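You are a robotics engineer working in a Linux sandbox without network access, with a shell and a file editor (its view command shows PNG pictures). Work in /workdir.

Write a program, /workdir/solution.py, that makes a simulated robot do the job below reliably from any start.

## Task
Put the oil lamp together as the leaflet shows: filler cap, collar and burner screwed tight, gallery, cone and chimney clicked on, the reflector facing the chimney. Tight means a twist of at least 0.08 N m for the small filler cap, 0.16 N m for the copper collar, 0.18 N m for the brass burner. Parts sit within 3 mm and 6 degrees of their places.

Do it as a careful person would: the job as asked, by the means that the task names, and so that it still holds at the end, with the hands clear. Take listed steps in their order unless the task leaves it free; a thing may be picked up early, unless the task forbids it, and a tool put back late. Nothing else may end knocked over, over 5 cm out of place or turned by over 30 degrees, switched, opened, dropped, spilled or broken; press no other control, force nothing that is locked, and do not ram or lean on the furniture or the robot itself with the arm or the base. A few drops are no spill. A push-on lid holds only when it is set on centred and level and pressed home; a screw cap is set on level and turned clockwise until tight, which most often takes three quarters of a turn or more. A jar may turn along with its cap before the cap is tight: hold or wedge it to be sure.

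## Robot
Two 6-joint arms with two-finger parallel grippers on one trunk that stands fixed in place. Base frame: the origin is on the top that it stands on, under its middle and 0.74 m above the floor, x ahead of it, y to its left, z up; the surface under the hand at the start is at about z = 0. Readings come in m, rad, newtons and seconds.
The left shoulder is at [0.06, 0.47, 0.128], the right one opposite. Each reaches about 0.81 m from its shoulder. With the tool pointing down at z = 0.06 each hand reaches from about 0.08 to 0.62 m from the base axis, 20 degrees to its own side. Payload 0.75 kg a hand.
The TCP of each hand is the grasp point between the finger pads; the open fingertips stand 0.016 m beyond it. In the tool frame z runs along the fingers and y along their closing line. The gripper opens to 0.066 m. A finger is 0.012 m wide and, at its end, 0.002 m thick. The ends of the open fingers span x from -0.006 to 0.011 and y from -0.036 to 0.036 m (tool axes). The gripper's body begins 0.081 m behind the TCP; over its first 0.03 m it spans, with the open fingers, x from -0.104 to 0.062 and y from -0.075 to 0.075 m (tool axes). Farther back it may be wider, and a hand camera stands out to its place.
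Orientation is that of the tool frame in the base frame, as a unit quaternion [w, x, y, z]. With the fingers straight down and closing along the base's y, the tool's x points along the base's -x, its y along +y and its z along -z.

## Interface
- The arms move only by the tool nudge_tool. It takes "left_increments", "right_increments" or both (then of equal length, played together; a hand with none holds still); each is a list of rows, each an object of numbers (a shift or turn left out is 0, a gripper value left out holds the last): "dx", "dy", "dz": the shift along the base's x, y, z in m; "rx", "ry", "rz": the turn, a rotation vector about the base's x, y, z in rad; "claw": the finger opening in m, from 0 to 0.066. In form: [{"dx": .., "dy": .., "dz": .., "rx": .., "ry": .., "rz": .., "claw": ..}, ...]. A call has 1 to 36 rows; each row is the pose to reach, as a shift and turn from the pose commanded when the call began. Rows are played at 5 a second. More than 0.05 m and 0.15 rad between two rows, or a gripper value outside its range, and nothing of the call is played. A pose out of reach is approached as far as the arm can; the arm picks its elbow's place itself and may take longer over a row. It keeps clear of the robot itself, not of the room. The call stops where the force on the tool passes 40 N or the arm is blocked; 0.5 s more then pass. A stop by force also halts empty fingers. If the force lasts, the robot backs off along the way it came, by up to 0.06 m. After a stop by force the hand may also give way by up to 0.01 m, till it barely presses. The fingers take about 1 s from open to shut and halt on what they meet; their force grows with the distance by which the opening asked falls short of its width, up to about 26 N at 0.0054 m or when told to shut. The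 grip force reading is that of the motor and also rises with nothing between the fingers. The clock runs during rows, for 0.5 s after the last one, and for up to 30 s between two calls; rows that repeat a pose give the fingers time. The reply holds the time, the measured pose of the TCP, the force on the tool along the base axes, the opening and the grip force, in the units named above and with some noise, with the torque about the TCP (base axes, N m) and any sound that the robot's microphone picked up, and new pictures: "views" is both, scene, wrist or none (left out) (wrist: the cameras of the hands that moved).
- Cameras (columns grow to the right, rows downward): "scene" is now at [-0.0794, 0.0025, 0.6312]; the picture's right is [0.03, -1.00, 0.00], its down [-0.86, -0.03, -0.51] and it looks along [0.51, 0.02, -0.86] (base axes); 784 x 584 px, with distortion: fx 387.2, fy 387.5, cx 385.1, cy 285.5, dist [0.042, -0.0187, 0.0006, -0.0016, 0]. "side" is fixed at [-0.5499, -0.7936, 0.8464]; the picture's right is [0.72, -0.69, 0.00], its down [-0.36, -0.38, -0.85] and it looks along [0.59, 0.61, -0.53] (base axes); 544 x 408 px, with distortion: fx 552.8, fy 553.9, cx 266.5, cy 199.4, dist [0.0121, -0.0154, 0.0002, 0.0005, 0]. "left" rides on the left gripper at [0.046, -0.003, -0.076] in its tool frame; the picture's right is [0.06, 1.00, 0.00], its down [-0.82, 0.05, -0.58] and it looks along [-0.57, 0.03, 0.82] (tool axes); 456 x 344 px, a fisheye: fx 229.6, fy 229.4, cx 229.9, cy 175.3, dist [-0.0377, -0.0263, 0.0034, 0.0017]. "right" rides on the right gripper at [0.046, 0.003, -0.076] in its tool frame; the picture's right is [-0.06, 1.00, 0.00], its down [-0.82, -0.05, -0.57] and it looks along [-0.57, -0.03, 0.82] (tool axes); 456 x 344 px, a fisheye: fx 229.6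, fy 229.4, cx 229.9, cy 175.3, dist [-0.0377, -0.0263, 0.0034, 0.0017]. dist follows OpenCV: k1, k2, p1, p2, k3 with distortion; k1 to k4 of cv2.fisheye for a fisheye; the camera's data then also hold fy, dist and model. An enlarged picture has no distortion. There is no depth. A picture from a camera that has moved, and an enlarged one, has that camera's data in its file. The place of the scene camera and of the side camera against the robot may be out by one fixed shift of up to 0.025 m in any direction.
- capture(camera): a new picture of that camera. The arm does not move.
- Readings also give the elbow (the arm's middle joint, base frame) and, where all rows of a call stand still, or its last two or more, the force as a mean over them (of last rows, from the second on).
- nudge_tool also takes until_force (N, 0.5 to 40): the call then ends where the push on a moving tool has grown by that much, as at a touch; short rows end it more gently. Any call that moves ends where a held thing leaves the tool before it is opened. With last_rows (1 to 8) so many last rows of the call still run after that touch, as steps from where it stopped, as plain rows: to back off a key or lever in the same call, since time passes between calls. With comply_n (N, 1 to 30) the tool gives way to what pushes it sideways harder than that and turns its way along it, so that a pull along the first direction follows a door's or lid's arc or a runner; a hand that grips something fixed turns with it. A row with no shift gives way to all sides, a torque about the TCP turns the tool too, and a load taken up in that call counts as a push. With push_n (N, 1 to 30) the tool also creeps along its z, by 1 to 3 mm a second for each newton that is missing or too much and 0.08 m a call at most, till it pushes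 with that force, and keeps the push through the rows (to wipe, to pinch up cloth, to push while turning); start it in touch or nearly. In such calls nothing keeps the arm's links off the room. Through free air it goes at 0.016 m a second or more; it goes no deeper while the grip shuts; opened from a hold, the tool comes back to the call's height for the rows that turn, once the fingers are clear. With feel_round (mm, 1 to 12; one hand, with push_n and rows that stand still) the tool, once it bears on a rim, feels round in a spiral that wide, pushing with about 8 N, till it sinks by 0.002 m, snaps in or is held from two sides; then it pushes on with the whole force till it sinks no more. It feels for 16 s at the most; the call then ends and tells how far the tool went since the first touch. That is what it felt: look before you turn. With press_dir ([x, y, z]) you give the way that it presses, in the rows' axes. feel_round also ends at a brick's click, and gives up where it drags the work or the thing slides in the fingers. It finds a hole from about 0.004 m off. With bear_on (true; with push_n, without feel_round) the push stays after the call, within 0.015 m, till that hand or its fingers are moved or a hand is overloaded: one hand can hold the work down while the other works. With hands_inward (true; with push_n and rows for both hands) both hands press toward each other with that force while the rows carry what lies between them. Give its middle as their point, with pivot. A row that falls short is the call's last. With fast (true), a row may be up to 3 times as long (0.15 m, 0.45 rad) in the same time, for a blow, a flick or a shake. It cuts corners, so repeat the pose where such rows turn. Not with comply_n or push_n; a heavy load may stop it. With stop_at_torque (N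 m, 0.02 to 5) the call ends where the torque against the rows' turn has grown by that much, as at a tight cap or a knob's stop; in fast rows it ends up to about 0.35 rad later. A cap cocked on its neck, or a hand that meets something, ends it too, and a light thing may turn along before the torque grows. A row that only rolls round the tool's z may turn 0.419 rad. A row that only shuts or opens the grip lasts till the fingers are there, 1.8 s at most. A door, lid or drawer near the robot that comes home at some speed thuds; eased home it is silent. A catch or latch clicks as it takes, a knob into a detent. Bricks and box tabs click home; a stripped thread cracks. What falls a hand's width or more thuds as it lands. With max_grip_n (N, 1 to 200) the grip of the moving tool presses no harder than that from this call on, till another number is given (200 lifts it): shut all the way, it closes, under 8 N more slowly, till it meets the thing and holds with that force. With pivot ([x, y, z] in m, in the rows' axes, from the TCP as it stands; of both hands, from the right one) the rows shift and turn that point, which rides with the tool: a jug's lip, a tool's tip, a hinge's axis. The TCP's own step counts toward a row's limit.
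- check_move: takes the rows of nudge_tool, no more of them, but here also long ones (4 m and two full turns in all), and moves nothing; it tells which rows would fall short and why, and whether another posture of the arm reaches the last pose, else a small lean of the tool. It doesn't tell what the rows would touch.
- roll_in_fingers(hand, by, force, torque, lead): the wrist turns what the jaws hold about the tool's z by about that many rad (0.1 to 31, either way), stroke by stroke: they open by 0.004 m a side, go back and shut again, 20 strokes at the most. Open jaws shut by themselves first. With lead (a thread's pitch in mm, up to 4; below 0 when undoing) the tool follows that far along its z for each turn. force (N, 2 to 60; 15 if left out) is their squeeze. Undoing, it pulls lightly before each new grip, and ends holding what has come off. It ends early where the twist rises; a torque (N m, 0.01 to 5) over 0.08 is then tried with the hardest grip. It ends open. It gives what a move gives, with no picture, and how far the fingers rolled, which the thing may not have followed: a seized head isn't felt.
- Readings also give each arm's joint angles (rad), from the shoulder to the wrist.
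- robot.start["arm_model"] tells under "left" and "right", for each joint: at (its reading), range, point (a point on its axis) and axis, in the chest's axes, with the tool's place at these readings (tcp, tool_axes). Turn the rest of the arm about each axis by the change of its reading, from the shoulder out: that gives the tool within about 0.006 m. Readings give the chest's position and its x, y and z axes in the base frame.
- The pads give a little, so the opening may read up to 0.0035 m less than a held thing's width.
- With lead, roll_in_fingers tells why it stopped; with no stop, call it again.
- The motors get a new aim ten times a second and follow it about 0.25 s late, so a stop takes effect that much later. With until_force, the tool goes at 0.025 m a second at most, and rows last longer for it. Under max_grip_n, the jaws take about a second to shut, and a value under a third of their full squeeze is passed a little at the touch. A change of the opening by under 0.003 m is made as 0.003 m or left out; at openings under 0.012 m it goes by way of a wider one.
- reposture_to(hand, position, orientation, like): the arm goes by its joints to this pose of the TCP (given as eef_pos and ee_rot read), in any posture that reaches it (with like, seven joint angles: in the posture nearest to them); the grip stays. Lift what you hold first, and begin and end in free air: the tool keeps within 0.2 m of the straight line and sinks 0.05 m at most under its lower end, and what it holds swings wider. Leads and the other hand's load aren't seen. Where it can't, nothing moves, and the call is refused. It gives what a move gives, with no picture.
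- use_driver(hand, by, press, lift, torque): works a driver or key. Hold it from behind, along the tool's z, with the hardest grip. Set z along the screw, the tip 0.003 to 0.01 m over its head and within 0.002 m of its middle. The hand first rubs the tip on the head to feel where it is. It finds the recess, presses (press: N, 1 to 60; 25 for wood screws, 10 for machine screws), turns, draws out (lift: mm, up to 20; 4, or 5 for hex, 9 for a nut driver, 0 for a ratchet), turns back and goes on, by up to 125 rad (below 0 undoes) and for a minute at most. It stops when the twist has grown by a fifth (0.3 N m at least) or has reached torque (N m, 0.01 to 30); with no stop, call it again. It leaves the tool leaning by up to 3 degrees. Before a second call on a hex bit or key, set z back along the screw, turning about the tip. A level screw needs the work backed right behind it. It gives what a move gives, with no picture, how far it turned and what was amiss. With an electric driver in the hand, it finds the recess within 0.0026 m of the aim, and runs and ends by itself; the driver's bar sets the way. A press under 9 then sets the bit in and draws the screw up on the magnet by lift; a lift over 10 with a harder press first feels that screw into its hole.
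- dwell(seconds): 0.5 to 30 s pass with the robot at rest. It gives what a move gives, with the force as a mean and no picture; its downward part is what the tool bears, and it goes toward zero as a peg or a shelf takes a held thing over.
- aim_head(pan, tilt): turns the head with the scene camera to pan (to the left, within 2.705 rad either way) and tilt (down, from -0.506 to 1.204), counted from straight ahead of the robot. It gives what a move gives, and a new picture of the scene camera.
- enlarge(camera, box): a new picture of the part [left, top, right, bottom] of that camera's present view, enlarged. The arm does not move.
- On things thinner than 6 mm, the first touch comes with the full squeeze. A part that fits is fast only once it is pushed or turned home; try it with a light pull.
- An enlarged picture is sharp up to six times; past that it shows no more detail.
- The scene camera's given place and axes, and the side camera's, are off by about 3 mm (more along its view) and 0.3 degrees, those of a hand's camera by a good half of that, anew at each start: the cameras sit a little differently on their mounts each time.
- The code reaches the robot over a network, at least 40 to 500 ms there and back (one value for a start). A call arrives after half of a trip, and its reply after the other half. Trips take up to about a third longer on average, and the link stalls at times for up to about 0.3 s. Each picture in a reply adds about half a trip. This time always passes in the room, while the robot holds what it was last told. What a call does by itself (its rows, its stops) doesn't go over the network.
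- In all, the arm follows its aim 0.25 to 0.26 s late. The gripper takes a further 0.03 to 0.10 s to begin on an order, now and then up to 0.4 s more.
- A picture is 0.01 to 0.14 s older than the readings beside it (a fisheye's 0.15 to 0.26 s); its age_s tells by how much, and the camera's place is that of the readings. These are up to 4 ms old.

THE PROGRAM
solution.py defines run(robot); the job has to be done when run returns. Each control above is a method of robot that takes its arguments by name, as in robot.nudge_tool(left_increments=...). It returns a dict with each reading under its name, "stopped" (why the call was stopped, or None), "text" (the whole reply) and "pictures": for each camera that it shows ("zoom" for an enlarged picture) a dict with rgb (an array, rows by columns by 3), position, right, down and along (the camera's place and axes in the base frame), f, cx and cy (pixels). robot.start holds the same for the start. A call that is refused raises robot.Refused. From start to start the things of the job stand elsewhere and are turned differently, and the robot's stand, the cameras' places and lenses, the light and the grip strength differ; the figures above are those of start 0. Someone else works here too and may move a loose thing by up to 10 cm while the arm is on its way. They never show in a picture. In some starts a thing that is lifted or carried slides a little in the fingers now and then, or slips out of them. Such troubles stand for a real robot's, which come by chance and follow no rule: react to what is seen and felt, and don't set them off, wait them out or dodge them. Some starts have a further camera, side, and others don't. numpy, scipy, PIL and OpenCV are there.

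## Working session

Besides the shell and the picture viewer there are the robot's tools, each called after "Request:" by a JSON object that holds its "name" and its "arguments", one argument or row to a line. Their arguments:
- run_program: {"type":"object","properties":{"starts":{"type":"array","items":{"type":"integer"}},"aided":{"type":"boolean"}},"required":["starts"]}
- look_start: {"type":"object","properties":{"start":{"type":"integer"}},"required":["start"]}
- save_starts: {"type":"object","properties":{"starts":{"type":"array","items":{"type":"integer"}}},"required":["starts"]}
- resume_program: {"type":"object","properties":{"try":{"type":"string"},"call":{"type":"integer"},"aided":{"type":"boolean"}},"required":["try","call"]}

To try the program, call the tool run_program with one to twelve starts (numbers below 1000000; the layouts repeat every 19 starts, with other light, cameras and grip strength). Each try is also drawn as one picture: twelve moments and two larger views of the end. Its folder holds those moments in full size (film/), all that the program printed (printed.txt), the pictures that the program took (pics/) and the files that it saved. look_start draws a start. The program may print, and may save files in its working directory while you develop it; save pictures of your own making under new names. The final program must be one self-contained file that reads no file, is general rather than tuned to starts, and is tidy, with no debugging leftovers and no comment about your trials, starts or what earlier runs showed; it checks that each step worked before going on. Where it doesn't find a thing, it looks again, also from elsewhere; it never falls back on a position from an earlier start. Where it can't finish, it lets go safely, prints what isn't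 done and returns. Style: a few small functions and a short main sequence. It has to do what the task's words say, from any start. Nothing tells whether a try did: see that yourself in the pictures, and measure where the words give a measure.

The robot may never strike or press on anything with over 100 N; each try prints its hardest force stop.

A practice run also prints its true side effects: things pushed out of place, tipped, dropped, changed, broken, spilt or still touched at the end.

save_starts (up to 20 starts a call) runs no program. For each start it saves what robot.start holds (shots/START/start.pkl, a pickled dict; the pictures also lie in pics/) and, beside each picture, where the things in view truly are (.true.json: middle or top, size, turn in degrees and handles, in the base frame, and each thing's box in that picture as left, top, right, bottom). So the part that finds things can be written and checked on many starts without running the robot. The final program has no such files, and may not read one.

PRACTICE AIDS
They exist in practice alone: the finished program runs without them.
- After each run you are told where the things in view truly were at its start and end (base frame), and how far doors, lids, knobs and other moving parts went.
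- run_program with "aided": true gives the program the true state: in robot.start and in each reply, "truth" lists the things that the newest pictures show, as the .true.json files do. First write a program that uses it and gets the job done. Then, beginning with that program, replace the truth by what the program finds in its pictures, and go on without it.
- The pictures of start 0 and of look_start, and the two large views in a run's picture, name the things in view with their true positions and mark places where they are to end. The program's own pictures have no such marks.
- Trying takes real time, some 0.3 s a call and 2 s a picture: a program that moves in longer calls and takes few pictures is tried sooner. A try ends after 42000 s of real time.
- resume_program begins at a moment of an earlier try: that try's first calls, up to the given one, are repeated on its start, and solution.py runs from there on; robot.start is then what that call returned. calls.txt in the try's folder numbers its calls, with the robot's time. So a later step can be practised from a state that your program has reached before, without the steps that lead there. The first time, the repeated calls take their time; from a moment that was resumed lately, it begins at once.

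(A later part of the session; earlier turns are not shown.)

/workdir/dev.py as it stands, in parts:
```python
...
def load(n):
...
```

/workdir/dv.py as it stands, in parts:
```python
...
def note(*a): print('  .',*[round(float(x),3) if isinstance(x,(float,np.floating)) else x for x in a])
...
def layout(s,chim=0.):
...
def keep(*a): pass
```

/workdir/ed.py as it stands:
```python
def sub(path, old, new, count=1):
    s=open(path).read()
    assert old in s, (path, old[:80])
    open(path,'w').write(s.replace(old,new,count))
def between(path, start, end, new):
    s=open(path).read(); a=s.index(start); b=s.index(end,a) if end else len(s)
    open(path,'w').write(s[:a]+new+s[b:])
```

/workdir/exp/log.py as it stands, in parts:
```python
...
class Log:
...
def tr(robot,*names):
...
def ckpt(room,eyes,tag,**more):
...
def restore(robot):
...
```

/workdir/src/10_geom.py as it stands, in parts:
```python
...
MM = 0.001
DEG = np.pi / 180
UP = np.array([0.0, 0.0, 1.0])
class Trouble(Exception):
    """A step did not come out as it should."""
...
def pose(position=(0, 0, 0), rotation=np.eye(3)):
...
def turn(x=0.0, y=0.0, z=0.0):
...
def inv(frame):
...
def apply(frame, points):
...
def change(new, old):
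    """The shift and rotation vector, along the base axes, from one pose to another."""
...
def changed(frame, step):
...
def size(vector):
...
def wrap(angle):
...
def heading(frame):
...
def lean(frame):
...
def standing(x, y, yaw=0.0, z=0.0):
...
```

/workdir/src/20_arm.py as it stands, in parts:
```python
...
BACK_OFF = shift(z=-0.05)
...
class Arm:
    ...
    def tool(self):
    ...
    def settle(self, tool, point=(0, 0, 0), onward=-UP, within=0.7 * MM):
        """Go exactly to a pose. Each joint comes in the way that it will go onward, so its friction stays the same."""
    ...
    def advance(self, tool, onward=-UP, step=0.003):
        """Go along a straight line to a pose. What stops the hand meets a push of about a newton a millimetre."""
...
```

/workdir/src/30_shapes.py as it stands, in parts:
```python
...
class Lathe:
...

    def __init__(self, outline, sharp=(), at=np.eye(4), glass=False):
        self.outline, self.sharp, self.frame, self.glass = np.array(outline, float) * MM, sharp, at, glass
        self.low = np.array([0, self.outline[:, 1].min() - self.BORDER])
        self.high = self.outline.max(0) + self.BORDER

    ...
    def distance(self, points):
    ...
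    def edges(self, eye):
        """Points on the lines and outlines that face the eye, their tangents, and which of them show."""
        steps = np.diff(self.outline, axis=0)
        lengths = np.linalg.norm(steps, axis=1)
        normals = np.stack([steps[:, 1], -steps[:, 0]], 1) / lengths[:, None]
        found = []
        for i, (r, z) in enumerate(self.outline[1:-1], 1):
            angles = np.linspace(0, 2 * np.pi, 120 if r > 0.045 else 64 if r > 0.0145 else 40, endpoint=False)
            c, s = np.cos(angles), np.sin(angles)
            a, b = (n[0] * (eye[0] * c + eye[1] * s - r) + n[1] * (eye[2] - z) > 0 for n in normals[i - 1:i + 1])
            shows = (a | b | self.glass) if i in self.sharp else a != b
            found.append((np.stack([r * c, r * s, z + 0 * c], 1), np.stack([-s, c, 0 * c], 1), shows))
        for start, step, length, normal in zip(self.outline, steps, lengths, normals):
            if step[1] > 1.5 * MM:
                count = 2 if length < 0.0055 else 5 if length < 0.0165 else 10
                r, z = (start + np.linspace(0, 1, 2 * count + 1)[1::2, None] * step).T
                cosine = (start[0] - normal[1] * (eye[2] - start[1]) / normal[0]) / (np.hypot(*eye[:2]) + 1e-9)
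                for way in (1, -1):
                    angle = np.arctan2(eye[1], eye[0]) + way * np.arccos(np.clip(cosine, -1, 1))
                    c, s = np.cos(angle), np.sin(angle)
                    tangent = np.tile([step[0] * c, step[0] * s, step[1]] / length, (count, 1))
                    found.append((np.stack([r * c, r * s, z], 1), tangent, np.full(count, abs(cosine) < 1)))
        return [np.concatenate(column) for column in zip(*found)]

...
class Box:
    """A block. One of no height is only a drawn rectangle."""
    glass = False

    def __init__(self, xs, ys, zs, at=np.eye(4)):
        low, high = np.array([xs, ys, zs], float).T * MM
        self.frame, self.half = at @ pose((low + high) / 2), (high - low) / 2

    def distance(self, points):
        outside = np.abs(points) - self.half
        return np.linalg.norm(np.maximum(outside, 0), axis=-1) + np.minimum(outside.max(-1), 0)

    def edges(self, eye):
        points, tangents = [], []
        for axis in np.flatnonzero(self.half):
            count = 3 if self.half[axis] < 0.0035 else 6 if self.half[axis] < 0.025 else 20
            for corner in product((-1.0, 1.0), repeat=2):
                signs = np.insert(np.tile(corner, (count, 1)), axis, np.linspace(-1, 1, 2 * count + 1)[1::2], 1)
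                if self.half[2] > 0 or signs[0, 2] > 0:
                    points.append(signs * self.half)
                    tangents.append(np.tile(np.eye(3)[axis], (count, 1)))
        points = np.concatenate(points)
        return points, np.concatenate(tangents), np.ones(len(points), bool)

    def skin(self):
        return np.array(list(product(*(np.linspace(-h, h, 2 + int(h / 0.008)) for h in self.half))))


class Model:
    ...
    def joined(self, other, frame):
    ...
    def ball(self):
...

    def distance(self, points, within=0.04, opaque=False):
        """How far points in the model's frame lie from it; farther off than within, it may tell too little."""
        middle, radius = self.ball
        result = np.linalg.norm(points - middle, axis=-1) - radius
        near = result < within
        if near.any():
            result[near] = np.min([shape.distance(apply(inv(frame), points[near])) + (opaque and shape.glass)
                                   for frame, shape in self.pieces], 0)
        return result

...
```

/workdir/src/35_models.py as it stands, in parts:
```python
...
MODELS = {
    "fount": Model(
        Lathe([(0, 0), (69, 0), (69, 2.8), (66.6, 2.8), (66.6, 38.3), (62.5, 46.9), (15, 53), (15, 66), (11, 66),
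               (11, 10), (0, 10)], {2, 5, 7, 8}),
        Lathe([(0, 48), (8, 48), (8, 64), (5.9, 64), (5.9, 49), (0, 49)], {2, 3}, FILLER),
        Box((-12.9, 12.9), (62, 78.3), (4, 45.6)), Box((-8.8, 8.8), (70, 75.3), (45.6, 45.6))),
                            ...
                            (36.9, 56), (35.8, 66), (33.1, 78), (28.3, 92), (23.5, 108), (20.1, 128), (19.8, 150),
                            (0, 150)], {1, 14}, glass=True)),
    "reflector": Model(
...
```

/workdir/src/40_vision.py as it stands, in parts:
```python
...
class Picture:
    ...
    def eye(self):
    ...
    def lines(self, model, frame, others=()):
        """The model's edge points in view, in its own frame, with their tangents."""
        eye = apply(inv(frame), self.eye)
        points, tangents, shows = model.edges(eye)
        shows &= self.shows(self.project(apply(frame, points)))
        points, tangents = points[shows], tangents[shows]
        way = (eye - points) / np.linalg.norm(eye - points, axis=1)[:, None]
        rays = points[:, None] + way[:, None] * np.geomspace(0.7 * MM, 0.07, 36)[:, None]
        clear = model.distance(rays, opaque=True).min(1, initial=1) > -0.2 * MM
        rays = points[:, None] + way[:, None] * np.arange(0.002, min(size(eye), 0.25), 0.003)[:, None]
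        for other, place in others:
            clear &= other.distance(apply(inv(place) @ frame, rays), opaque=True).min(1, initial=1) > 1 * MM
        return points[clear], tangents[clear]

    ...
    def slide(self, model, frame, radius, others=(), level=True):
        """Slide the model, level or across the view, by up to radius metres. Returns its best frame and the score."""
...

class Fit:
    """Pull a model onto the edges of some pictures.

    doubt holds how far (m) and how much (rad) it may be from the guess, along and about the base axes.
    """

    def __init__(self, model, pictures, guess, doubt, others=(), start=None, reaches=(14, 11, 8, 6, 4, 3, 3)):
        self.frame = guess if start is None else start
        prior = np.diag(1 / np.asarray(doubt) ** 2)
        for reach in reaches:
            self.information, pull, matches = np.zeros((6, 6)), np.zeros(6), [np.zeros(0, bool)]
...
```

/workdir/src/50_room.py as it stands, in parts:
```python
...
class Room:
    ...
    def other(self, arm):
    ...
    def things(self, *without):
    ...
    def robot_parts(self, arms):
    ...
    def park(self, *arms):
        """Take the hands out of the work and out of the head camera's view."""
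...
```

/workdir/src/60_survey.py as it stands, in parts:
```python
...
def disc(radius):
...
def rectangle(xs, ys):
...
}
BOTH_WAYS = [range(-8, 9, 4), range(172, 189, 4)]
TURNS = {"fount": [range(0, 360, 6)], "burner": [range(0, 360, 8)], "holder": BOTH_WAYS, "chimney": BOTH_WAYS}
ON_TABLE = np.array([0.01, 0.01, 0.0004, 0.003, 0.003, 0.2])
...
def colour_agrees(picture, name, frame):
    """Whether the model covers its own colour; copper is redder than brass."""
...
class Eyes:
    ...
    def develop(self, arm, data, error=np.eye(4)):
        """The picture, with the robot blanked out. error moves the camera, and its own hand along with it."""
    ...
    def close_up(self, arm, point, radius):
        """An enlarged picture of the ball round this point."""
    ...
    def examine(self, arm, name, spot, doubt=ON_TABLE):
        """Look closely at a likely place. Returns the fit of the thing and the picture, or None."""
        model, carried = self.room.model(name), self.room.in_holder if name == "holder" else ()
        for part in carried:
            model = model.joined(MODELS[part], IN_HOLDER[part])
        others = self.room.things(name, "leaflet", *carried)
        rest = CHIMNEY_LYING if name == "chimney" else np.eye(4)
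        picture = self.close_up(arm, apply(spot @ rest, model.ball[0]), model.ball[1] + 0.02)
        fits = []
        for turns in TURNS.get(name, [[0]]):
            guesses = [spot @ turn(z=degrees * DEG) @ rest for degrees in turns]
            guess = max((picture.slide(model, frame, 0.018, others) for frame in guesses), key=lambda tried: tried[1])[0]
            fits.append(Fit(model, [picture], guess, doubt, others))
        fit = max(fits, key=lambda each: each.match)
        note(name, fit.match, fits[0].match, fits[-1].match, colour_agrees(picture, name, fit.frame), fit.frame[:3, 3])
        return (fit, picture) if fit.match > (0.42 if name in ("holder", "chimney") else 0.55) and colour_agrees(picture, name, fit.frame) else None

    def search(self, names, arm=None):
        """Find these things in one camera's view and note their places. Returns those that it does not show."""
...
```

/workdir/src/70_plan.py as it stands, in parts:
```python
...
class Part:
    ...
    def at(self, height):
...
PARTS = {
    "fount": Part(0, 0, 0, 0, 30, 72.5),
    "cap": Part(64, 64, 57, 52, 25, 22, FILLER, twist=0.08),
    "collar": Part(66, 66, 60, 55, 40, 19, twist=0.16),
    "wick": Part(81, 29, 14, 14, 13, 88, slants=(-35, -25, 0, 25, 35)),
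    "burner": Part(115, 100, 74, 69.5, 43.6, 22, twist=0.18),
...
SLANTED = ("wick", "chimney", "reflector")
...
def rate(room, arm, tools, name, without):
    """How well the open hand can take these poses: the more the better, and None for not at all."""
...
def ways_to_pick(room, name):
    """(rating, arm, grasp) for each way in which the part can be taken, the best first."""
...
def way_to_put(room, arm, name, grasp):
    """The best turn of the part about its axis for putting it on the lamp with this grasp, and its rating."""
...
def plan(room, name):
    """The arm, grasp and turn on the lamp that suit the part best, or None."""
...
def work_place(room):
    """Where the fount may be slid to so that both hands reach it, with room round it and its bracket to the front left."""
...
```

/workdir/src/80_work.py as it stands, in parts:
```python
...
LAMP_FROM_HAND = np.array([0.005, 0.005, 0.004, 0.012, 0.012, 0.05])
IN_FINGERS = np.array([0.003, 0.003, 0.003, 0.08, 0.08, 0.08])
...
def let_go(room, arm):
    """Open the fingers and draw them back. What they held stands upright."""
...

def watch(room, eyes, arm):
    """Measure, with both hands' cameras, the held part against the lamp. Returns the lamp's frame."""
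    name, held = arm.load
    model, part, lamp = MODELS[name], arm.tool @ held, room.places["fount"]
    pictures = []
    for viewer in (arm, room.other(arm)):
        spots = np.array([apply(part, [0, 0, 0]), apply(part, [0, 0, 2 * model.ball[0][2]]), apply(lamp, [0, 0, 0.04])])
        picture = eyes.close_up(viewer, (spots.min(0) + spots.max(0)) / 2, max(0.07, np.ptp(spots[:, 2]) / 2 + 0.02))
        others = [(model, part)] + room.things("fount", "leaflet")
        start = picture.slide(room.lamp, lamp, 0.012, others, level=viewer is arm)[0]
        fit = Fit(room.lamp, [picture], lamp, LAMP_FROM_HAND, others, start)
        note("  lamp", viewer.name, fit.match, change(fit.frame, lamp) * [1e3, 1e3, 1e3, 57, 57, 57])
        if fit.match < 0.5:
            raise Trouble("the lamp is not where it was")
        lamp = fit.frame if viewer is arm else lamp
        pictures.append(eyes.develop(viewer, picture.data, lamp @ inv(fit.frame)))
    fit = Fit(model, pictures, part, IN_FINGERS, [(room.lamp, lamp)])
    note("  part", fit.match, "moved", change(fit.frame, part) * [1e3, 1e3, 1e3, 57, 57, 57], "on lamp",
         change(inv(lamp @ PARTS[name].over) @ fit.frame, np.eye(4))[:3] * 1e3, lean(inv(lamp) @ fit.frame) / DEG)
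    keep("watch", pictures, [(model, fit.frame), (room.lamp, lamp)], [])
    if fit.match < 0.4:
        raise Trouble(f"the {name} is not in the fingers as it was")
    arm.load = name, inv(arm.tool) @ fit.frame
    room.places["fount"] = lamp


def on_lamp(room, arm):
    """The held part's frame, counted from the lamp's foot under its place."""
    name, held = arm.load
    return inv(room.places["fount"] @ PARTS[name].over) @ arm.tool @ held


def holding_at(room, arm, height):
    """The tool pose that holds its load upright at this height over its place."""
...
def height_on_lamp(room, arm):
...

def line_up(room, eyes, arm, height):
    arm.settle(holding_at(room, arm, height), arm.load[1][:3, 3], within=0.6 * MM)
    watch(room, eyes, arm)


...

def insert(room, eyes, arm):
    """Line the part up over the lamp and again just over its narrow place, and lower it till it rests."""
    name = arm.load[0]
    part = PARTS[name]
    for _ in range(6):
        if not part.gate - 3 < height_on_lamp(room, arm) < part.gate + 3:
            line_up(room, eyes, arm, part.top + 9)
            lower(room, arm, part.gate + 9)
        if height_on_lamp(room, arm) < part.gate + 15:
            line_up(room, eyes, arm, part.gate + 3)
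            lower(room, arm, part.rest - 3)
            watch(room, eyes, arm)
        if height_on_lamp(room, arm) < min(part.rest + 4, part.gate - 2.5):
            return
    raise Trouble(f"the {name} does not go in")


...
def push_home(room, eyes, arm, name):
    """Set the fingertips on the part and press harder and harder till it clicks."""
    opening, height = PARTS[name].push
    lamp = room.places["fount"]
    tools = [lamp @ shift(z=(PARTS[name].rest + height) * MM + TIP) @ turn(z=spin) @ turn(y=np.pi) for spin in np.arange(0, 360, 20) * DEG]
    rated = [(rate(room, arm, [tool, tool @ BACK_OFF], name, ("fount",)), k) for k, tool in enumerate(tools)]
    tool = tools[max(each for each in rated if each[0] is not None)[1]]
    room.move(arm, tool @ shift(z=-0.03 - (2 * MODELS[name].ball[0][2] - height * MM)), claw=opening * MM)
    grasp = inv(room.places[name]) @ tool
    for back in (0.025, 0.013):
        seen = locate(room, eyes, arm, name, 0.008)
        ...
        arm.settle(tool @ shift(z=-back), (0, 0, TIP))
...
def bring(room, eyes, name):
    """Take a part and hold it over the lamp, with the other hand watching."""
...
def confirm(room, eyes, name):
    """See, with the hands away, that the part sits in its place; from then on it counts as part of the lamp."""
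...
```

View /tmp/m.png

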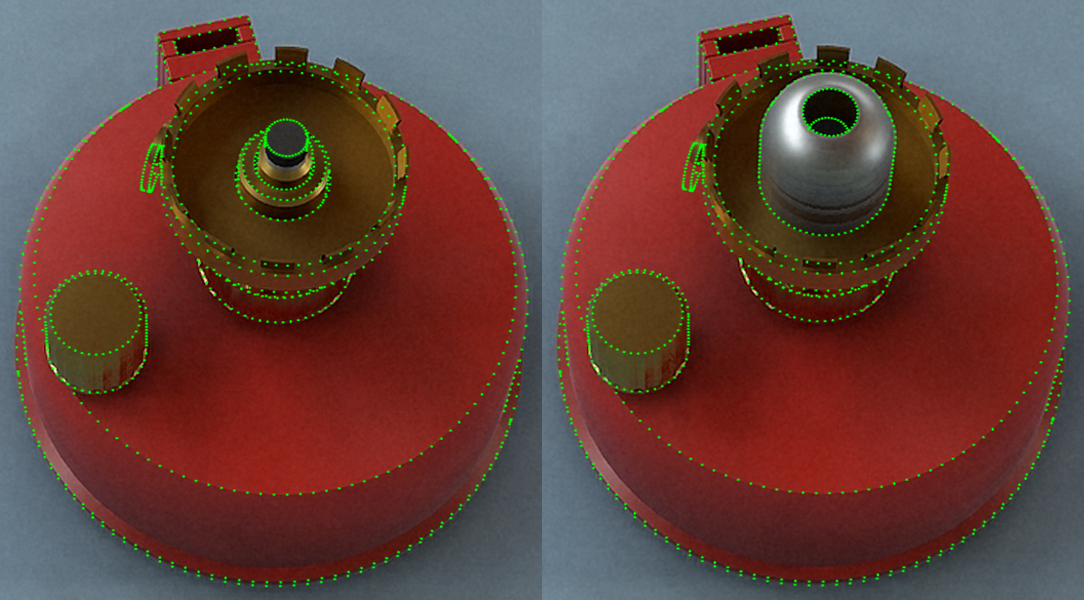

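```bash
cd /workdir; cat > /tmp/p.py <<'E'
from ed import *
# glass is opaque
sub('src/30_shapes.py','at=np.eye(4), glass=False):\n        self.outline, self.sharp, self.frame, self.glass = np.array(outline, float) * MM, sharp, at, glass','at=np.eye(4)):\n        self.outline, self.sharp, self.frame = np.array(outline, float) * MM, sharp, at')
sub('src/30_shapes.py','shows = (a | b | self.glass) if','shows = a | b if')
sub('src/30_shapes.py','only a drawn rectangle."""\n    glass = False\n','only a drawn rectangle."""\n')
sub('src/30_shapes.py','within=0.04, opaque=False):','within=0.04):')
sub('src/30_shapes.py','''np.min([shape.distance(apply(inv(frame), points[near])) + (opaque and shape.glass)
                                   for frame, shape in self.pieces], 0)''','''np.min([shape.distance(apply(inv(frame), points[near])) for frame, shape in self.pieces], 0)''')
sub('src/35_models.py','{1, 14}, glass=True))','{1, 14}))')
sub('src/40_vision.py',', opaque=True','',2)
# friction
between('src/20_arm.py','SAG =','GIVE =','''SAG = np.array([0, 2.3, 2.3, 12, 5, 0]) * 1e-3           # rad of droop for each N m of load
DEAD_BAND = np.array([2.7, 12, 7, 3, 2.7, 5]) * 1e-3     # rad that a joint trails its command by friction
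RUN_UP = np.array([9, 36, 32, 9, 20, 12]) * 1e-3         # rad that surely take a joint through its friction
''')
# several turns are tried in full
sub('src/40_vision.py','''

class Fit:''','''
    def best_turns(self, model, frames, radius, others=(), count=3):
        """Slide the model from each of these frames. Returns the best results that are turned unlike one another."""
        found = []
        for frame, _ in sorted((self.slide(model, frame, radius, others) for frame in frames), key=lambda tried: -tried[1]):
            if all(size(change(frame, better)[3:]) > 0.4 for better in found):
                found.append(frame)
        return found[:count]


class Fit:''')
sub('src/60_survey.py','''BOTH_WAYS = [range(-8, 9, 4), range(172, 189, 4)]
TURNS = {"fount": [range(0, 360, 6)], "burner": [range(0, 360, 8)], "holder": BOTH_WAYS, "chimney": BOTH_WAYS}''','''BOTH_WAYS = [*range(-8, 9, 4), *range(172, 189, 4)]
TURNS = {"fount": range(0, 360, 5), "burner": range(0, 360, 8), "holder": BOTH_WAYS, "chimney": BOTH_WAYS}''')
between('src/60_survey.py','        fits = []\n','        fit = max(fits','''        guesses = [spot @ turn(z=degrees * DEG) @ rest for degrees in TURNS.get(name, [0])]
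        fits = [Fit(model, [picture], guess, doubt, others) for guess in picture.best_turns(model, guesses, 0.018, others, 4)]
''')
sub('src/60_survey.py','note(name, fit.match, fits[0].match, fits[-1].match, colour_agrees(picture, name, fit.frame), fit.frame[:3, 3])','note(name, np.array([f.match for f in fits]), colour_agrees(picture, name, fit.frame), fit.frame[:3, 3] * 1e3, heading(fit.frame) / DEG)')
between('src/80_work.py','def watch(','def on_lamp(','''def watch(room, eyes, arm):
    """Measure, with both hands' cameras, the held part against the lamp."""
    name, held = arm.load
    model, part, lamp = MODELS[name], arm.tool @ held, room.places["fount"]
    others, pictures = [(model, part)] + room.things("fount", "leaflet"), []
    for viewer in (arm, room.other(arm)):
        foot = apply(lamp, [0, 0, 0.04])
        views = [eyes.close_up(viewer, (foot + part[:3, 3]) / 2, 0.075)]
        if name in SLANTED:
            views.append(eyes.close_up(viewer, apply(part, model.ball[0]), model.ball[1]))
        start = views[0].slide(room.lamp, lamp, 0.012, others, level=viewer is arm)[0]
        fit = Fit(room.lamp, views[:1], lamp, LAMP_FROM_HAND, others, start)
        note("  lamp", viewer.name, fit.match, change(fit.frame, lamp) * [1e3, 1e3, 1e3, 57, 57, 57])
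        if fit.match < 0.5:
            keep("watch", views, [(model, part), (room.lamp, fit.frame)], [])
            raise Trouble("the lamp is not where it was")
        lamp = fit.frame if viewer is arm else lamp
        pictures += [eyes.develop(viewer, view.data, lamp @ inv(fit.frame)) for view in views]
    fit = Fit(model, pictures, part, IN_FINGERS, [(room.lamp, lamp)])
    note("  part", fit.match, "moved", change(fit.frame, part) * [1e3, 1e3, 1e3, 57, 57, 57], "on lamp",
         change(inv(lamp @ PARTS[name].over) @ fit.frame, np.eye(4))[:3] * 1e3, lean(inv(lamp) @ fit.frame) / DEG)
    keep("watch", pictures, [(model, fit.frame), (room.lamp, lamp)], [])
    if fit.match < 0.4:
        raise Trouble(f"the {name} is not in the fingers as it was")
    arm.load = name, inv(arm.tool) @ fit.frame
    room.places["fount"] = lamp


''')
between('src/80_work.py','def line_up(','def insert(','''def line_up(room, eyes, arm, height, within):
    """Hold the part upright over its place, and correct till the cameras show it there."""
    for _ in range(3):
        arm.settle(holding_at(room, arm, height), arm.load[1][:3, 3], within=0.7 * within)
        watch(room, eyes, arm)
        frame = on_lamp(room, arm)
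        if size(frame[:2, 3]) < within and lean(frame) < 1.5 * DEG:
            return


def lower(room, arm, height):
    """Lower the part in short steps, till it is at this height or something stops it."""
    start, axes = height_on_lamp(room, arm), arm.tool[:3, :3]
    for goal in np.linspace(start, height, int(abs(start - height) / 13) + 2)[1:]:
        bottom = (room.places["fount"] @ PARTS[arm.load[0]].at(goal))[:3, 3]
        arm.advance(pose(bottom - axes @ arm.load[1][:3, 3], axes))
        note("   lower", goal, on_lamp(room, arm)[:3, 3] * 1000, arm.force)
        if height_on_lamp(room, arm) > goal + 6:
            return


''')
sub('src/80_work.py','line_up(room, eyes, arm, part.top + 9)','line_up(room, eyes, arm, part.top + 9, 1.5 * MM)')
sub('src/80_work.py','line_up(room, eyes, arm, part.gate + 3)','line_up(room, eyes, arm, part.gate + 4, 0.8 * MM)')
sub('src/80_work.py','    grasp = inv(room.places[name]) @ tool\n','')
E
python /tmp/p.py
cat > exp/e18.py <<'E'
def run(robot):
    robot=Log(robot); room,eyes,more=restore(robot)
    for name in ('chimney',):
        eyes.search([name,'fount'])
        A=bring(room,eyes,name); A.clicked=False; insert(room,eyes,A); let_go(room,A); room.park(room.other(A)); tr(robot,name,'fount'); ckpt(room,eyes,name+'_in')
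        push_home(room,eyes,A,name); confirm(room,eyes,name); tr(robot,name,'fount'); ckpt(room,eyes,name)
    name='reflector'
    eyes.search(['holder'])
    A=bring(room,eyes,name); insert(room,eyes,A); let_go(room,A); confirm(room,eyes,name); tr(robot,name,'fount')
E
sh mk.sh e18 runs/036_start0/ck_cone.pkl
```

```text
resume at call 657
```

Request:
{"name": "resume_program", "arguments": {
  "try": "036_start0",
  "call": 657,
  "aided": true
}}

```text
start 0: the program crashed; ended at 1334 s after 14 calls; force stops 0; side effects: none; picture: runs/037_start0/film.png
truly, at the start (base frame, m): lamp fount middle [0.255, -0.079, 0.033], turned -109.0 degrees; lamp wick middle [0.178, 0.341, 0.056], turned -66.0 degrees; tin reflector middle [0.202, 0.271, 0.097], turned -66.0 degrees; small filler cap middle [0.172, 0.076, 0.01], turned -16.0 degrees; copper collar middle [0.238, 0.122, 0.013], turned -175.0 degrees; brass burner middle [0.142, 0.148, 0.017], turned 111.0 degrees; pronged gallery middle [0.073, -0.173, 0.007], turned -81.0 degrees; flame cone middle [0.352, 0.13, 0.016], turned 43.0 degrees; glass chimney middle [0.31, -0.274, 0.031], turned 11.0 degrees; leaflet middle [0.519, -0.015, 0.133], turned -85.0 degrees; wick holder middle [0.197, 0.299, 0.023], turned -66.0 degrees
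truly, at the end (base frame, m): lamp fount middle [0.215, -0.02, 0.033], turned -75.0 degrees; lamp wick middle [0.211, -0.022, 0.064], turned -55.0 degrees; tin reflector middle [0.202, 0.271, 0.097], turned -66.0 degrees; small filler cap middle [0.184, 0.023, 0.062], turned -10.0 degrees; copper collar middle [0.211, -0.021, 0.068], turned 173.0 degrees; brass burner middle [0.214, -0.016, 0.085], turned 63.0 degrees; pronged gallery middle [0.211, -0.021, 0.099], turned -93.0 degrees; flame cone middle [0.211, -0.021, 0.111], turned 45.0 degrees; glass chimney middle [0.303, -0.247, 0.031], turned 6.0 degrees; leaflet middle [0.519, -0.015, 0.133], turned -85.0 degrees; wick holder middle [0.197, 0.299, 0.023], turned -66.0 degrees
Traceback (most recent call last):
  File "solution.py", line 1464, in run
    A=bring(room,eyes,name); A.clicked=False; insert(room,eyes,A); let_go(room,A); room.park(room.other(A)); tr(robot,name,'fount'); ckpt(room,eyes,name+'_in')
  File "solution.py", line 1377, in bring
    arm.lift(lift_for(room, name))
    ~~~~~~~~^^^^^^^^^^^^^^^^^^^^^^
  File "solution.py", line 265, in lift
    self.advance(shift(z=height) @ self.tool, UP, 0.005)
    ~~~~~~~~~~~~^^^^^^^^^^^^^^^^^^^^^^^^^^^^^^^^^^^^^^^^
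  File "solution.py", line 247, in advance
    self.play(self.ramp(self.command, commands[0], 1.5 * step) + commands[1:] + commands[-1:])
    ~~~~~~~~~^^^^^^^^^^^^^^^^^^^^^^^^^^^^^^^^^^^^^^^^^^^^^^^^^^^^^^^^^^^^^^^^^^^^^^^^^^^^^^^^^
  File "solution.py", line 198, in play
    raise Trouble(f"the {self.name} hand was stopped: {self.reply['stopped'] or 'out of reach'}")
<run_path>.Trouble: the right hand was stopped: stopped in row 14 (right hand): the held thing left the tool; the commanded pose is now the measured one
```

```bash
cd /workdir; cat runs/037_start0/notes.txt; cat runs/037_start0/calls.txt | tail -15 | cut -c1-200; python mont.py /tmp/m.png 3 1 runs/037_start0/k*.jpg runs/037_start0/film/11*
```

```text
#659 fount [0.8  0.75 0.71 0.69] True [218.07 -23.29   0.68] -74.3197
#660 chimney [0.59 0.36] True [ 304.53 -350.4    45.77] -99.1906
#662 locate chimney 0.6726 [ 0.25  1.85  0.19 -0.83  0.14 -0.72]
#663    settle [0.9  1.24 5.34]
#664    settle [-0.45 -0.81  0.47]
#665 locate chimney 0.5735 [-0.5   0.5   0.1   0.34 -0.06 -0.26]
#666    settle [-0.34  2.29  0.91]
#667    settle [ 0.37 -0.83 -0.11]
#669 at grasp [-1.18 -2.69 -3.86]
#670 grip chimney 0.0396
#671 !! {'stopped': 'stopped in row 14 (right hand): the held thing left the tool; the commanded pose is now the measured one'}
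657 1297.8 s capture
658 1298.2 s capture
659 1298.7 s enlarge
660 1307.7 s enlarge
661 1312.2 s nudge_tool
662 1312.4 s enlarge
663 1315.4 s nudge_tool
664 1318.2 s nudge_tool
665 1318.4 s enlarge
666 1321.2 s nudge_tool
667 1324.0 s nudge_tool
668 1325.7 s nudge_tool
669 1327.5 s nudge_tool
670 1329.5 s nudge_tool
671 1333.4 s nudge_tool
```

View /tmp/m.png

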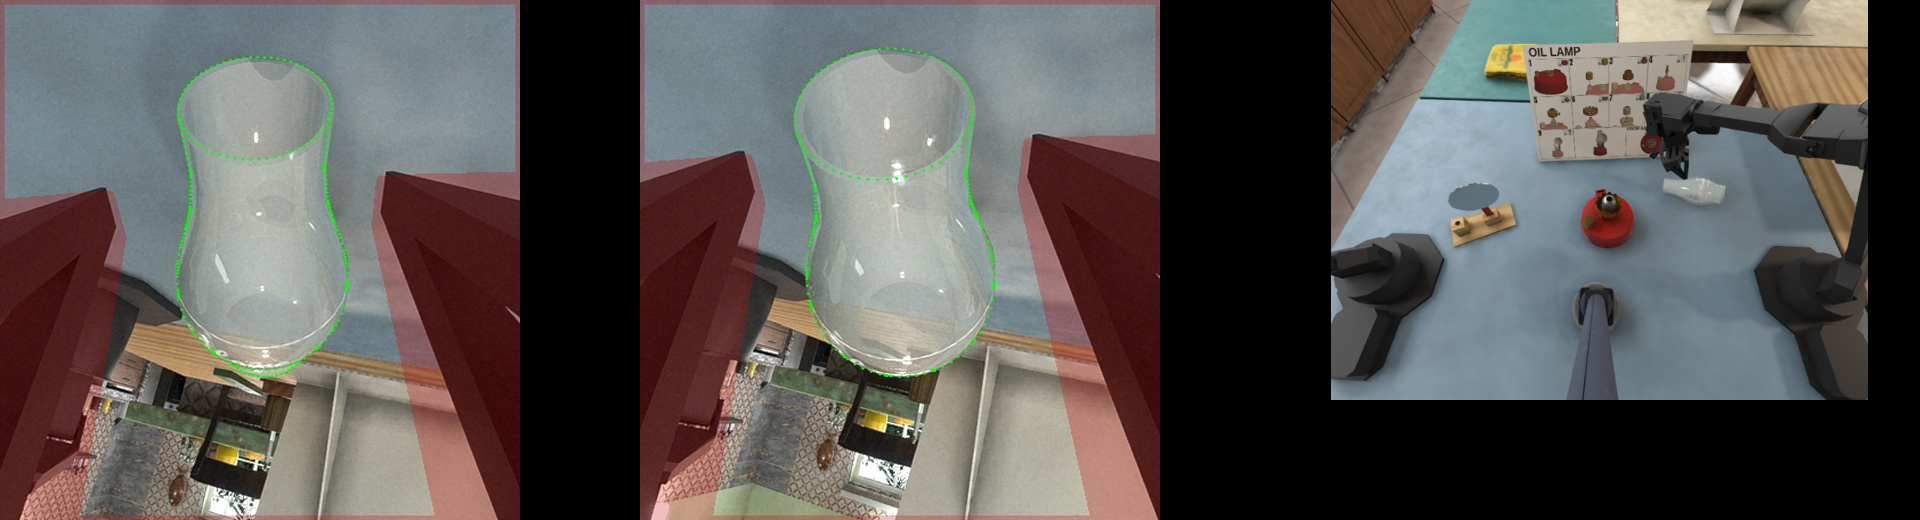

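```bash
cd /workdir; cat > t12.py <<'E'
from dv import *
for s in range(19):
    room=layout(s); room.in_holder={'reflector'}
    c,g=work_place(room)
    for n in list(room.places):
        if n not in('fount','holder','reflector','leaflet'): room.places.pop(n)
    for n in ('cap','collar','wick','burner','gallery','cone','chimney'): room.lamp=room.lamp.joined(MODELS[n],PARTS[n].at(PARTS[n].seat))
    f0=room.places['fount']; out=[]
    room.places['fount']=g
    picks=ways_to_pick(room,'reflector')
    for yaw in (-80,-55,-30,-5,20,45):
        room.places['fount']=standing(*g[:2,3],yaw*DEG); b={0:-9,1:-9}
        for r,arm,gr in picks:
            put=way_to_put(room,arm,'reflector',gr)
            if put: k=int(gr[2,3]>.1); b[k]=max(b[k],min(r,put[0]))
        out.append('%4.1f/%4.1f'%(b[0],b[1]))
    print('%2d'%s,'f',f0[:2,3],'%4d'%(heading(f0)/DEG),'->',g[:2,3],'%5.2f'%c,'hold',room.places['holder'][:2,3],'%4d'%(heading(room.places['holder'])/DEG),' '.join(out).replace('-9.0','  - '))
E
python t12.py
```

```text
 0 f [ 0.25 -0.08] -109 -> [ 0.23 -0.03]  0.05 hold [0.2 0.3]  -66   - / 0.0  1.0/ 0.3  1.0/ 0.3  0.7/ 0.3   - /  -   0.7/  - 
 1 f [0.16 0.09] -124 -> [0.16 0.05]  0.04 hold [0.31 0.28]  -80  1.0/ 0.0  1.0/ 0.4  0.9/ 0.6  0.4/  -    - / 0.4  0.8/ 0.3
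 2 f [0.22 0.08]   -7 -> [0.2  0.04]  0.04 hold [0.31 0.32]  -82  1.0/ 0.0  1.0/ 0.2  0.9/ 0.6  0.6/ 0.3   - / 0.4  0.7/ 0.3
 3 f [ 0.23 -0.03] -129 -> [ 0.2  -0.04]  0.03 hold [0.3  0.17]  -90   - / 0.1  1.0/ 0.3  1.0/ 0.5  0.6/ 0.3   - /  -    - /  - 
 4 f [0.32 0.02]  -66 -> [ 0.3 -0. ]  0.03 hold [0.24 0.26] -121   - / 0.2  1.0/ 0.5  1.0/ 0.5  0.8/ 0.5   - / 0.6  0.6/ 0.6
 5 f [0.23 0.05] -109 -> [0.23 0.03]  0.02 hold [0.23 0.29]  -51  1.0/ 0.0  1.0/ 0.2  1.0/ 0.4  0.7/ 0.3   - / 0.3  0.6/  - 
 6 f [0.23 0.06]   14 -> [0.23 0.03]  0.03 hold [0.34 0.3 ]  -96  1.0/ 0.0  1.0/ 0.2  1.0/ 0.5  0.7/ 0.3   - / 0.3  0.6/ 0.3
 7 f [ 0.36 -0.  ]   23 -> [ 0.31 -0.  ]  0.08 hold [0.3  0.23]  -95   - / 0.2  1.0/ 0.3  1.0/ 0.5  0.8/ 0.5   - / 0.6  0.6/ 0.3
 8 f [ 0.29 -0.07]  -74 -> [ 0.18 -0.04]  0.11 hold [0.29 0.15]  -84   - / 0.1  1.0/ 0.3  1.0/ 0.3  0.6/  -    - /  -    - /  - 
 9 f [0.33 0.1 ]  -48 -> [0.15 0.05]  0.21 hold [0.4  0.32]  -73  1.0/ 0.0  1.0/ 0.3  0.9/ 0.6  0.3/  -    - /  -   0.8/  - 
10 f [0.24 0.  ]  -59 -> [0.24 0.  ]  0.00 hold [0.29 0.26] -100   - / 0.0  1.0/ 0.2  1.0/ 0.5  0.7/ 0.3   - /  -   0.6/ 0.3
11 f [ 0.26 -0.04]  -40 -> [ 0.26 -0.02]  0.02 hold [0.28 0.25]  -90   - / 0.1  1.0/ 0.3  1.0/ 0.5  0.7/ 0.3   - /  -   0.6/ 0.3
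12 f [0.37 0.02]  -14 -> [ 0.33 -0.  ]  0.17 hold [0.29 0.27] -106   - / 0.4  1.0/ 0.5  1.0/ 0.5  0.9/ 0.5   - / 0.7  0.5/ 0.5
13 f [ 0.14 -0.04]  -83 -> [ 0.15 -0.05]  0.03 hold [0.22 0.27]  -91   - / 0.1  1.0/ 0.4  1.0/  -   0.5/  -  -0.3/ 0.3   - / 0.3
14 f [0.34 0.02]  149 -> [ 0.31 -0.  ]  0.06 hold [0.4  0.24]  -85   - / 0.1   - / 0.1   - / 0.5   - / 0.5   - / 0.6   - /  - 
15 f [0.33 0.13]   69 -> [0.18 0.04]  0.17 hold [0.31 0.33]  -65  1.0/ 0.0  1.0/ 0.3  0.9/ 0.5  0.5/  -    - /  -   0.7/  - 
16 f [ 0.19 -0.05]  -44 -> [ 0.19 -0.04]  0.01 hold [0.27 0.35] -123   - / 0.1  1.0/ 0.3  0.9/ 0.5  0.3/  -    - /  -    - / 0.6
17 f [0.28 0.02]  -75 -> [0.28 0.01]  0.01 hold [0.32 0.27]  -77   - / 0.0  1.0/ 0.1  1.0/ 0.5  0.8/ 0.5   - / 0.6  0.6/  - 
18 f [ 0.34 -0.06]   90 -> [ 0.21 -0.04] 10.22 hold [0.35 0.12]  -97   - / 0.1   - / 0.3   - / 0.6   - / 0.2   - /  -    - /  - 
```

```bash
cd /workdir; cat > /tmp/p.py <<'E'
from ed import *
between('src/70_plan.py','def work_place(',None,'''def work_place(room):
    """A place for the fount that both hands reach, with room round it and its bracket to the front left.

    Returns it with the height at which the fount gets there.
    """
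    here, places = room.places["fount"], []
    swing = wrap(heading(here) + 35 * DEG)
    swing *= abs(swing) > 15 * DEG
    rim = np.array([(x * MM, y * MM, z) for x, y in disc(70) + [(-13, 79), (13, 79)] for z in (0.005, 0.03)])
    things = room.things("fount") + room.robot_parts([])
    tall = [(room.model(name), room.places[name]) for name in ("leaflet", "reflector") if name in room.places]
    for x, y in [here[:2, 3], *product(np.arange(0.15, 0.37, 0.01), np.arange(-0.1, 0.1, 0.01))]:
        reach = np.hypot(x - 0.06, abs(y) + 0.47)
        if reach < 0.57:
            way = [standing(*(here[:2, 3] + k * ([x, y] - here[:2, 3])), heading(here) - k * swing) for k in np.linspace(0.1, 1, 10)]
            points = np.array([apply(frame, rim) for frame in way])
            low, high = (np.min([model.distance(apply(inv(frame), points + rise * UP)).min(1) for model, frame in things], 0)
                         for rise in (0, 0.042))
            mast = [[x, y, z] for z in (0.1, 0.16, 0.22)]
            air = min([model.distance(apply(inv(frame), mast), 0.2).min() for model, frame in tall], default=1)
            cost = (size([x, y] - here[:2, 3]) + 10 * max(reach - 0.52, 0) + 8 * max(0.035 - low[-1], 0) + 6 * max(0.15 - air, 0)
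                    + 0.12 * (low.min() < 0.008) + 10 * (min(high.min(), low[-1]) < 0.008))
            places.append((cost, way[-1], 0.006 if low.min() >= 0.008 else 0.05))
    note("work place", min(places, key=lambda place: place[0])[0])
    return min(places, key=lambda place: place[0])[1:]
''')
E
python /tmp/p.py
cat > t13.py <<'E'
from dv import *
import time
def note(*a): print('cost %.2f'%a[1],end=' ')
for s in range(19):
    room=layout(s); f0=room.places['fount']; t=time.time(); g,h=work_place(room)
    ok=None
    for r,arm,grasp in ways_to_pick(room,'fount'):
        way = [changed(f0, change(g, f0) * k) @ grasp for k in np.linspace(0, 1, 8)]
        rr=rate(room, arm, way + [way[-1] @ BACK_OFF], "fount", ())
        if rr is not None: ok=(arm.name,round(r,2),round(rr,2),round(lean(grasp@turn(y=np.pi))/DEG)); break
    room.places['fount']=g; res=[]
    for n in PARTS:
        if n=='fount': continue
        p=plan(room,n); res.append(n[:3]+':'+(p[0].name[0]+'%d'%round(lean(p[1]@turn(y=np.pi))/DEG) if p else 'NONE'))
        room.places.pop(n); room.in_holder.discard(n); room.lamp=room.lamp.joined(MODELS[n],PARTS[n].at(PARTS[n].seat))
    print('%2d'%s,f0[:2,3],'%4d'%(heading(f0)/DEG),'->',g[:2,3],h,ok,' '.join(res),'%.0fs'%(time.time()-t))
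E
python t13.py
```

```text
  . work place 0.068
 0 [ 0.25 -0.08] -109 -> [ 0.26 -0.01] 0.006 ('right', np.float64(1.5), np.float64(1.46), 0) cap:l0 col:l0 wic:l25 bur:l0 gal:r0 con:l0 chi:r65 ref:l42 4s
  . work place 0.051
 1 [0.16 0.09] -124 -> [0.16 0.04] 0.006 ('left', np.float64(1.5), np.float64(1.45), 0) cap:l0 col:l0 wic:l35 bur:l0 gal:l0 con:r0 chi:r65 ref:l42 4s
  . work place 0.052
 2 [0.22 0.08]   -7 -> [0.2  0.03] 0.006 ('left', np.float64(1.5), np.float64(1.5), 0) cap:r0 col:l0 wic:l35 bur:r0 gal:r0 con:r0 chi:r65 ref:l42 4s
  . work place 0.038
 3 [ 0.23 -0.03] -129 -> [ 0.2  -0.03] 0.006 ('left', np.float64(1.5), np.float64(1.44), 0) cap:l0 col:l0 wic:l25 bur:r0 gal:r0 con:r0 chi:NONE ref:l42 4s
  . work place 0.057
 4 [0.32 0.02]  -66 -> [ 0.28 -0.  ] 0.006 ('left', np.float64(1.5), np.float64(1.49), 0) cap:l12 col:l0 wic:l25 bur:r0 gal:r0 con:l0 chi:r65 ref:l42 4s
  . work place 0.033
 5 [0.23 0.05] -109 -> [0.23 0.02] 0.006 ('right', np.float64(1.5), np.float64(1.47), 0) cap:l0 col:l0 wic:l25 bur:r0 gal:r0 con:l0 chi:r65 ref:l42 4s
  . work place 0.041
 6 [0.23 0.06]   14 -> [0.23 0.02] 0.006 ('left', np.float64(1.5), np.float64(1.49), 0) cap:r12 col:l0 wic:l25 bur:r0 gal:r0 con:r0 chi:r65 ref:l42 4s
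  . work place 0.183
 7 [ 0.36 -0.  ]   23 -> [ 0.31 -0.  ] 0.006 ('right', np.float64(1.48), np.float64(1.47), 0) cap:l0 col:l0 wic:l25 bur:r0 gal:r0 con:r0 chi:r65 ref:l42 4s
  . work place 0.126
 8 [ 0.29 -0.07]  -74 -> [ 0.17 -0.03] 0.006 ('right', np.float64(1.5), np.float64(1.14), 0) cap:l0 col:l0 wic:l25 bur:r0 gal:r12 con:r0 chi:r80 ref:l42 4s
  . work place 0.246
 9 [0.33 0.1 ]  -48 -> [0.15 0.04] 0.006 ('left', np.float64(1.5), np.float64(1.49), 0) cap:l0 col:l0 wic:l35 bur:r0 gal:l0 con:r0 chi:r65 ref:l42 4s
  . work place 0.0
10 [0.24 0.  ]  -59 -> [0.24 0.  ] 0.006 ('right', np.float64(1.5), np.float64(1.49), 0) cap:l0 col:l0 wic:l25 bur:r0 gal:r0 con:r0 chi:r65 ref:l42 4s
  . work place 0.03
11 [ 0.26 -0.04]  -40 -> [ 0.26 -0.01] 0.006 ('right', np.float64(1.5), np.float64(1.5), 0) cap:r0 col:l0 wic:l25 bur:r0 gal:r12 con:l0 chi:r65 ref:l42 4s
  . work place 0.268
12 [0.37 0.02]  -14 -> [ 0.33 -0.  ] 0.006 ('left', np.float64(1.5), np.float64(1.5), 0) cap:r24 col:l0 wic:l25 bur:r0 gal:r0 con:r0 chi:r95 ref:l42 4s
  . work place 0.018
13 [ 0.14 -0.04]  -83 -> [ 0.16 -0.04] 0.006 ('left', np.float64(1.5), np.float64(1.49), 0) cap:l12 col:l0 wic:l25 bur:r0 gal:r0 con:r0 chi:r65 ref:l42 4s
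  . work place 0.16
14 [0.34 0.02]  149 -> [ 0.31 -0.  ] 0.006 ('left', np.float64(1.5), np.float64(1.34), 0) cap:l0 col:l0 wic:l25 bur:r0 gal:l0 con:r0 chi:r65 ref:l61 4s
  . work place 0.188
15 [0.33 0.13]   69 -> [0.17 0.03] 0.006 ('left', np.float64(1.5), np.float64(1.46), 0) cap:r0 col:l0 wic:l25 bur:l0 gal:r0 con:r0 chi:NONE ref:l42 4s
  . work place 0.021
16 [ 0.19 -0.05]  -44 -> [ 0.19 -0.03] 0.006 ('left', np.float64(1.5), np.float64(1.5), 0) cap:l0 col:l0 wic:l25 bur:l0 gal:r0 con:l0 chi:r65 ref:l55 4s
  . work place 0.02
17 [0.28 0.02]  -75 -> [0.26 0.01] 0.006 ('left', np.float64(1.5), np.float64(1.49), 0) cap:l0 col:l0 wic:l25 bur:r0 gal:r0 con:r0 chi:r80 ref:l42 4s
  . work place 0.433
18 [ 0.34 -0.06]   90 -> [ 0.2  -0.03] 0.05 ('right', np.float64(1.5), np.float64(1.39), 0) cap:NONE col:l0 wic:l25 bur:r0 gal:r0 con:r0 chi:r65 ref:l75 4s
```

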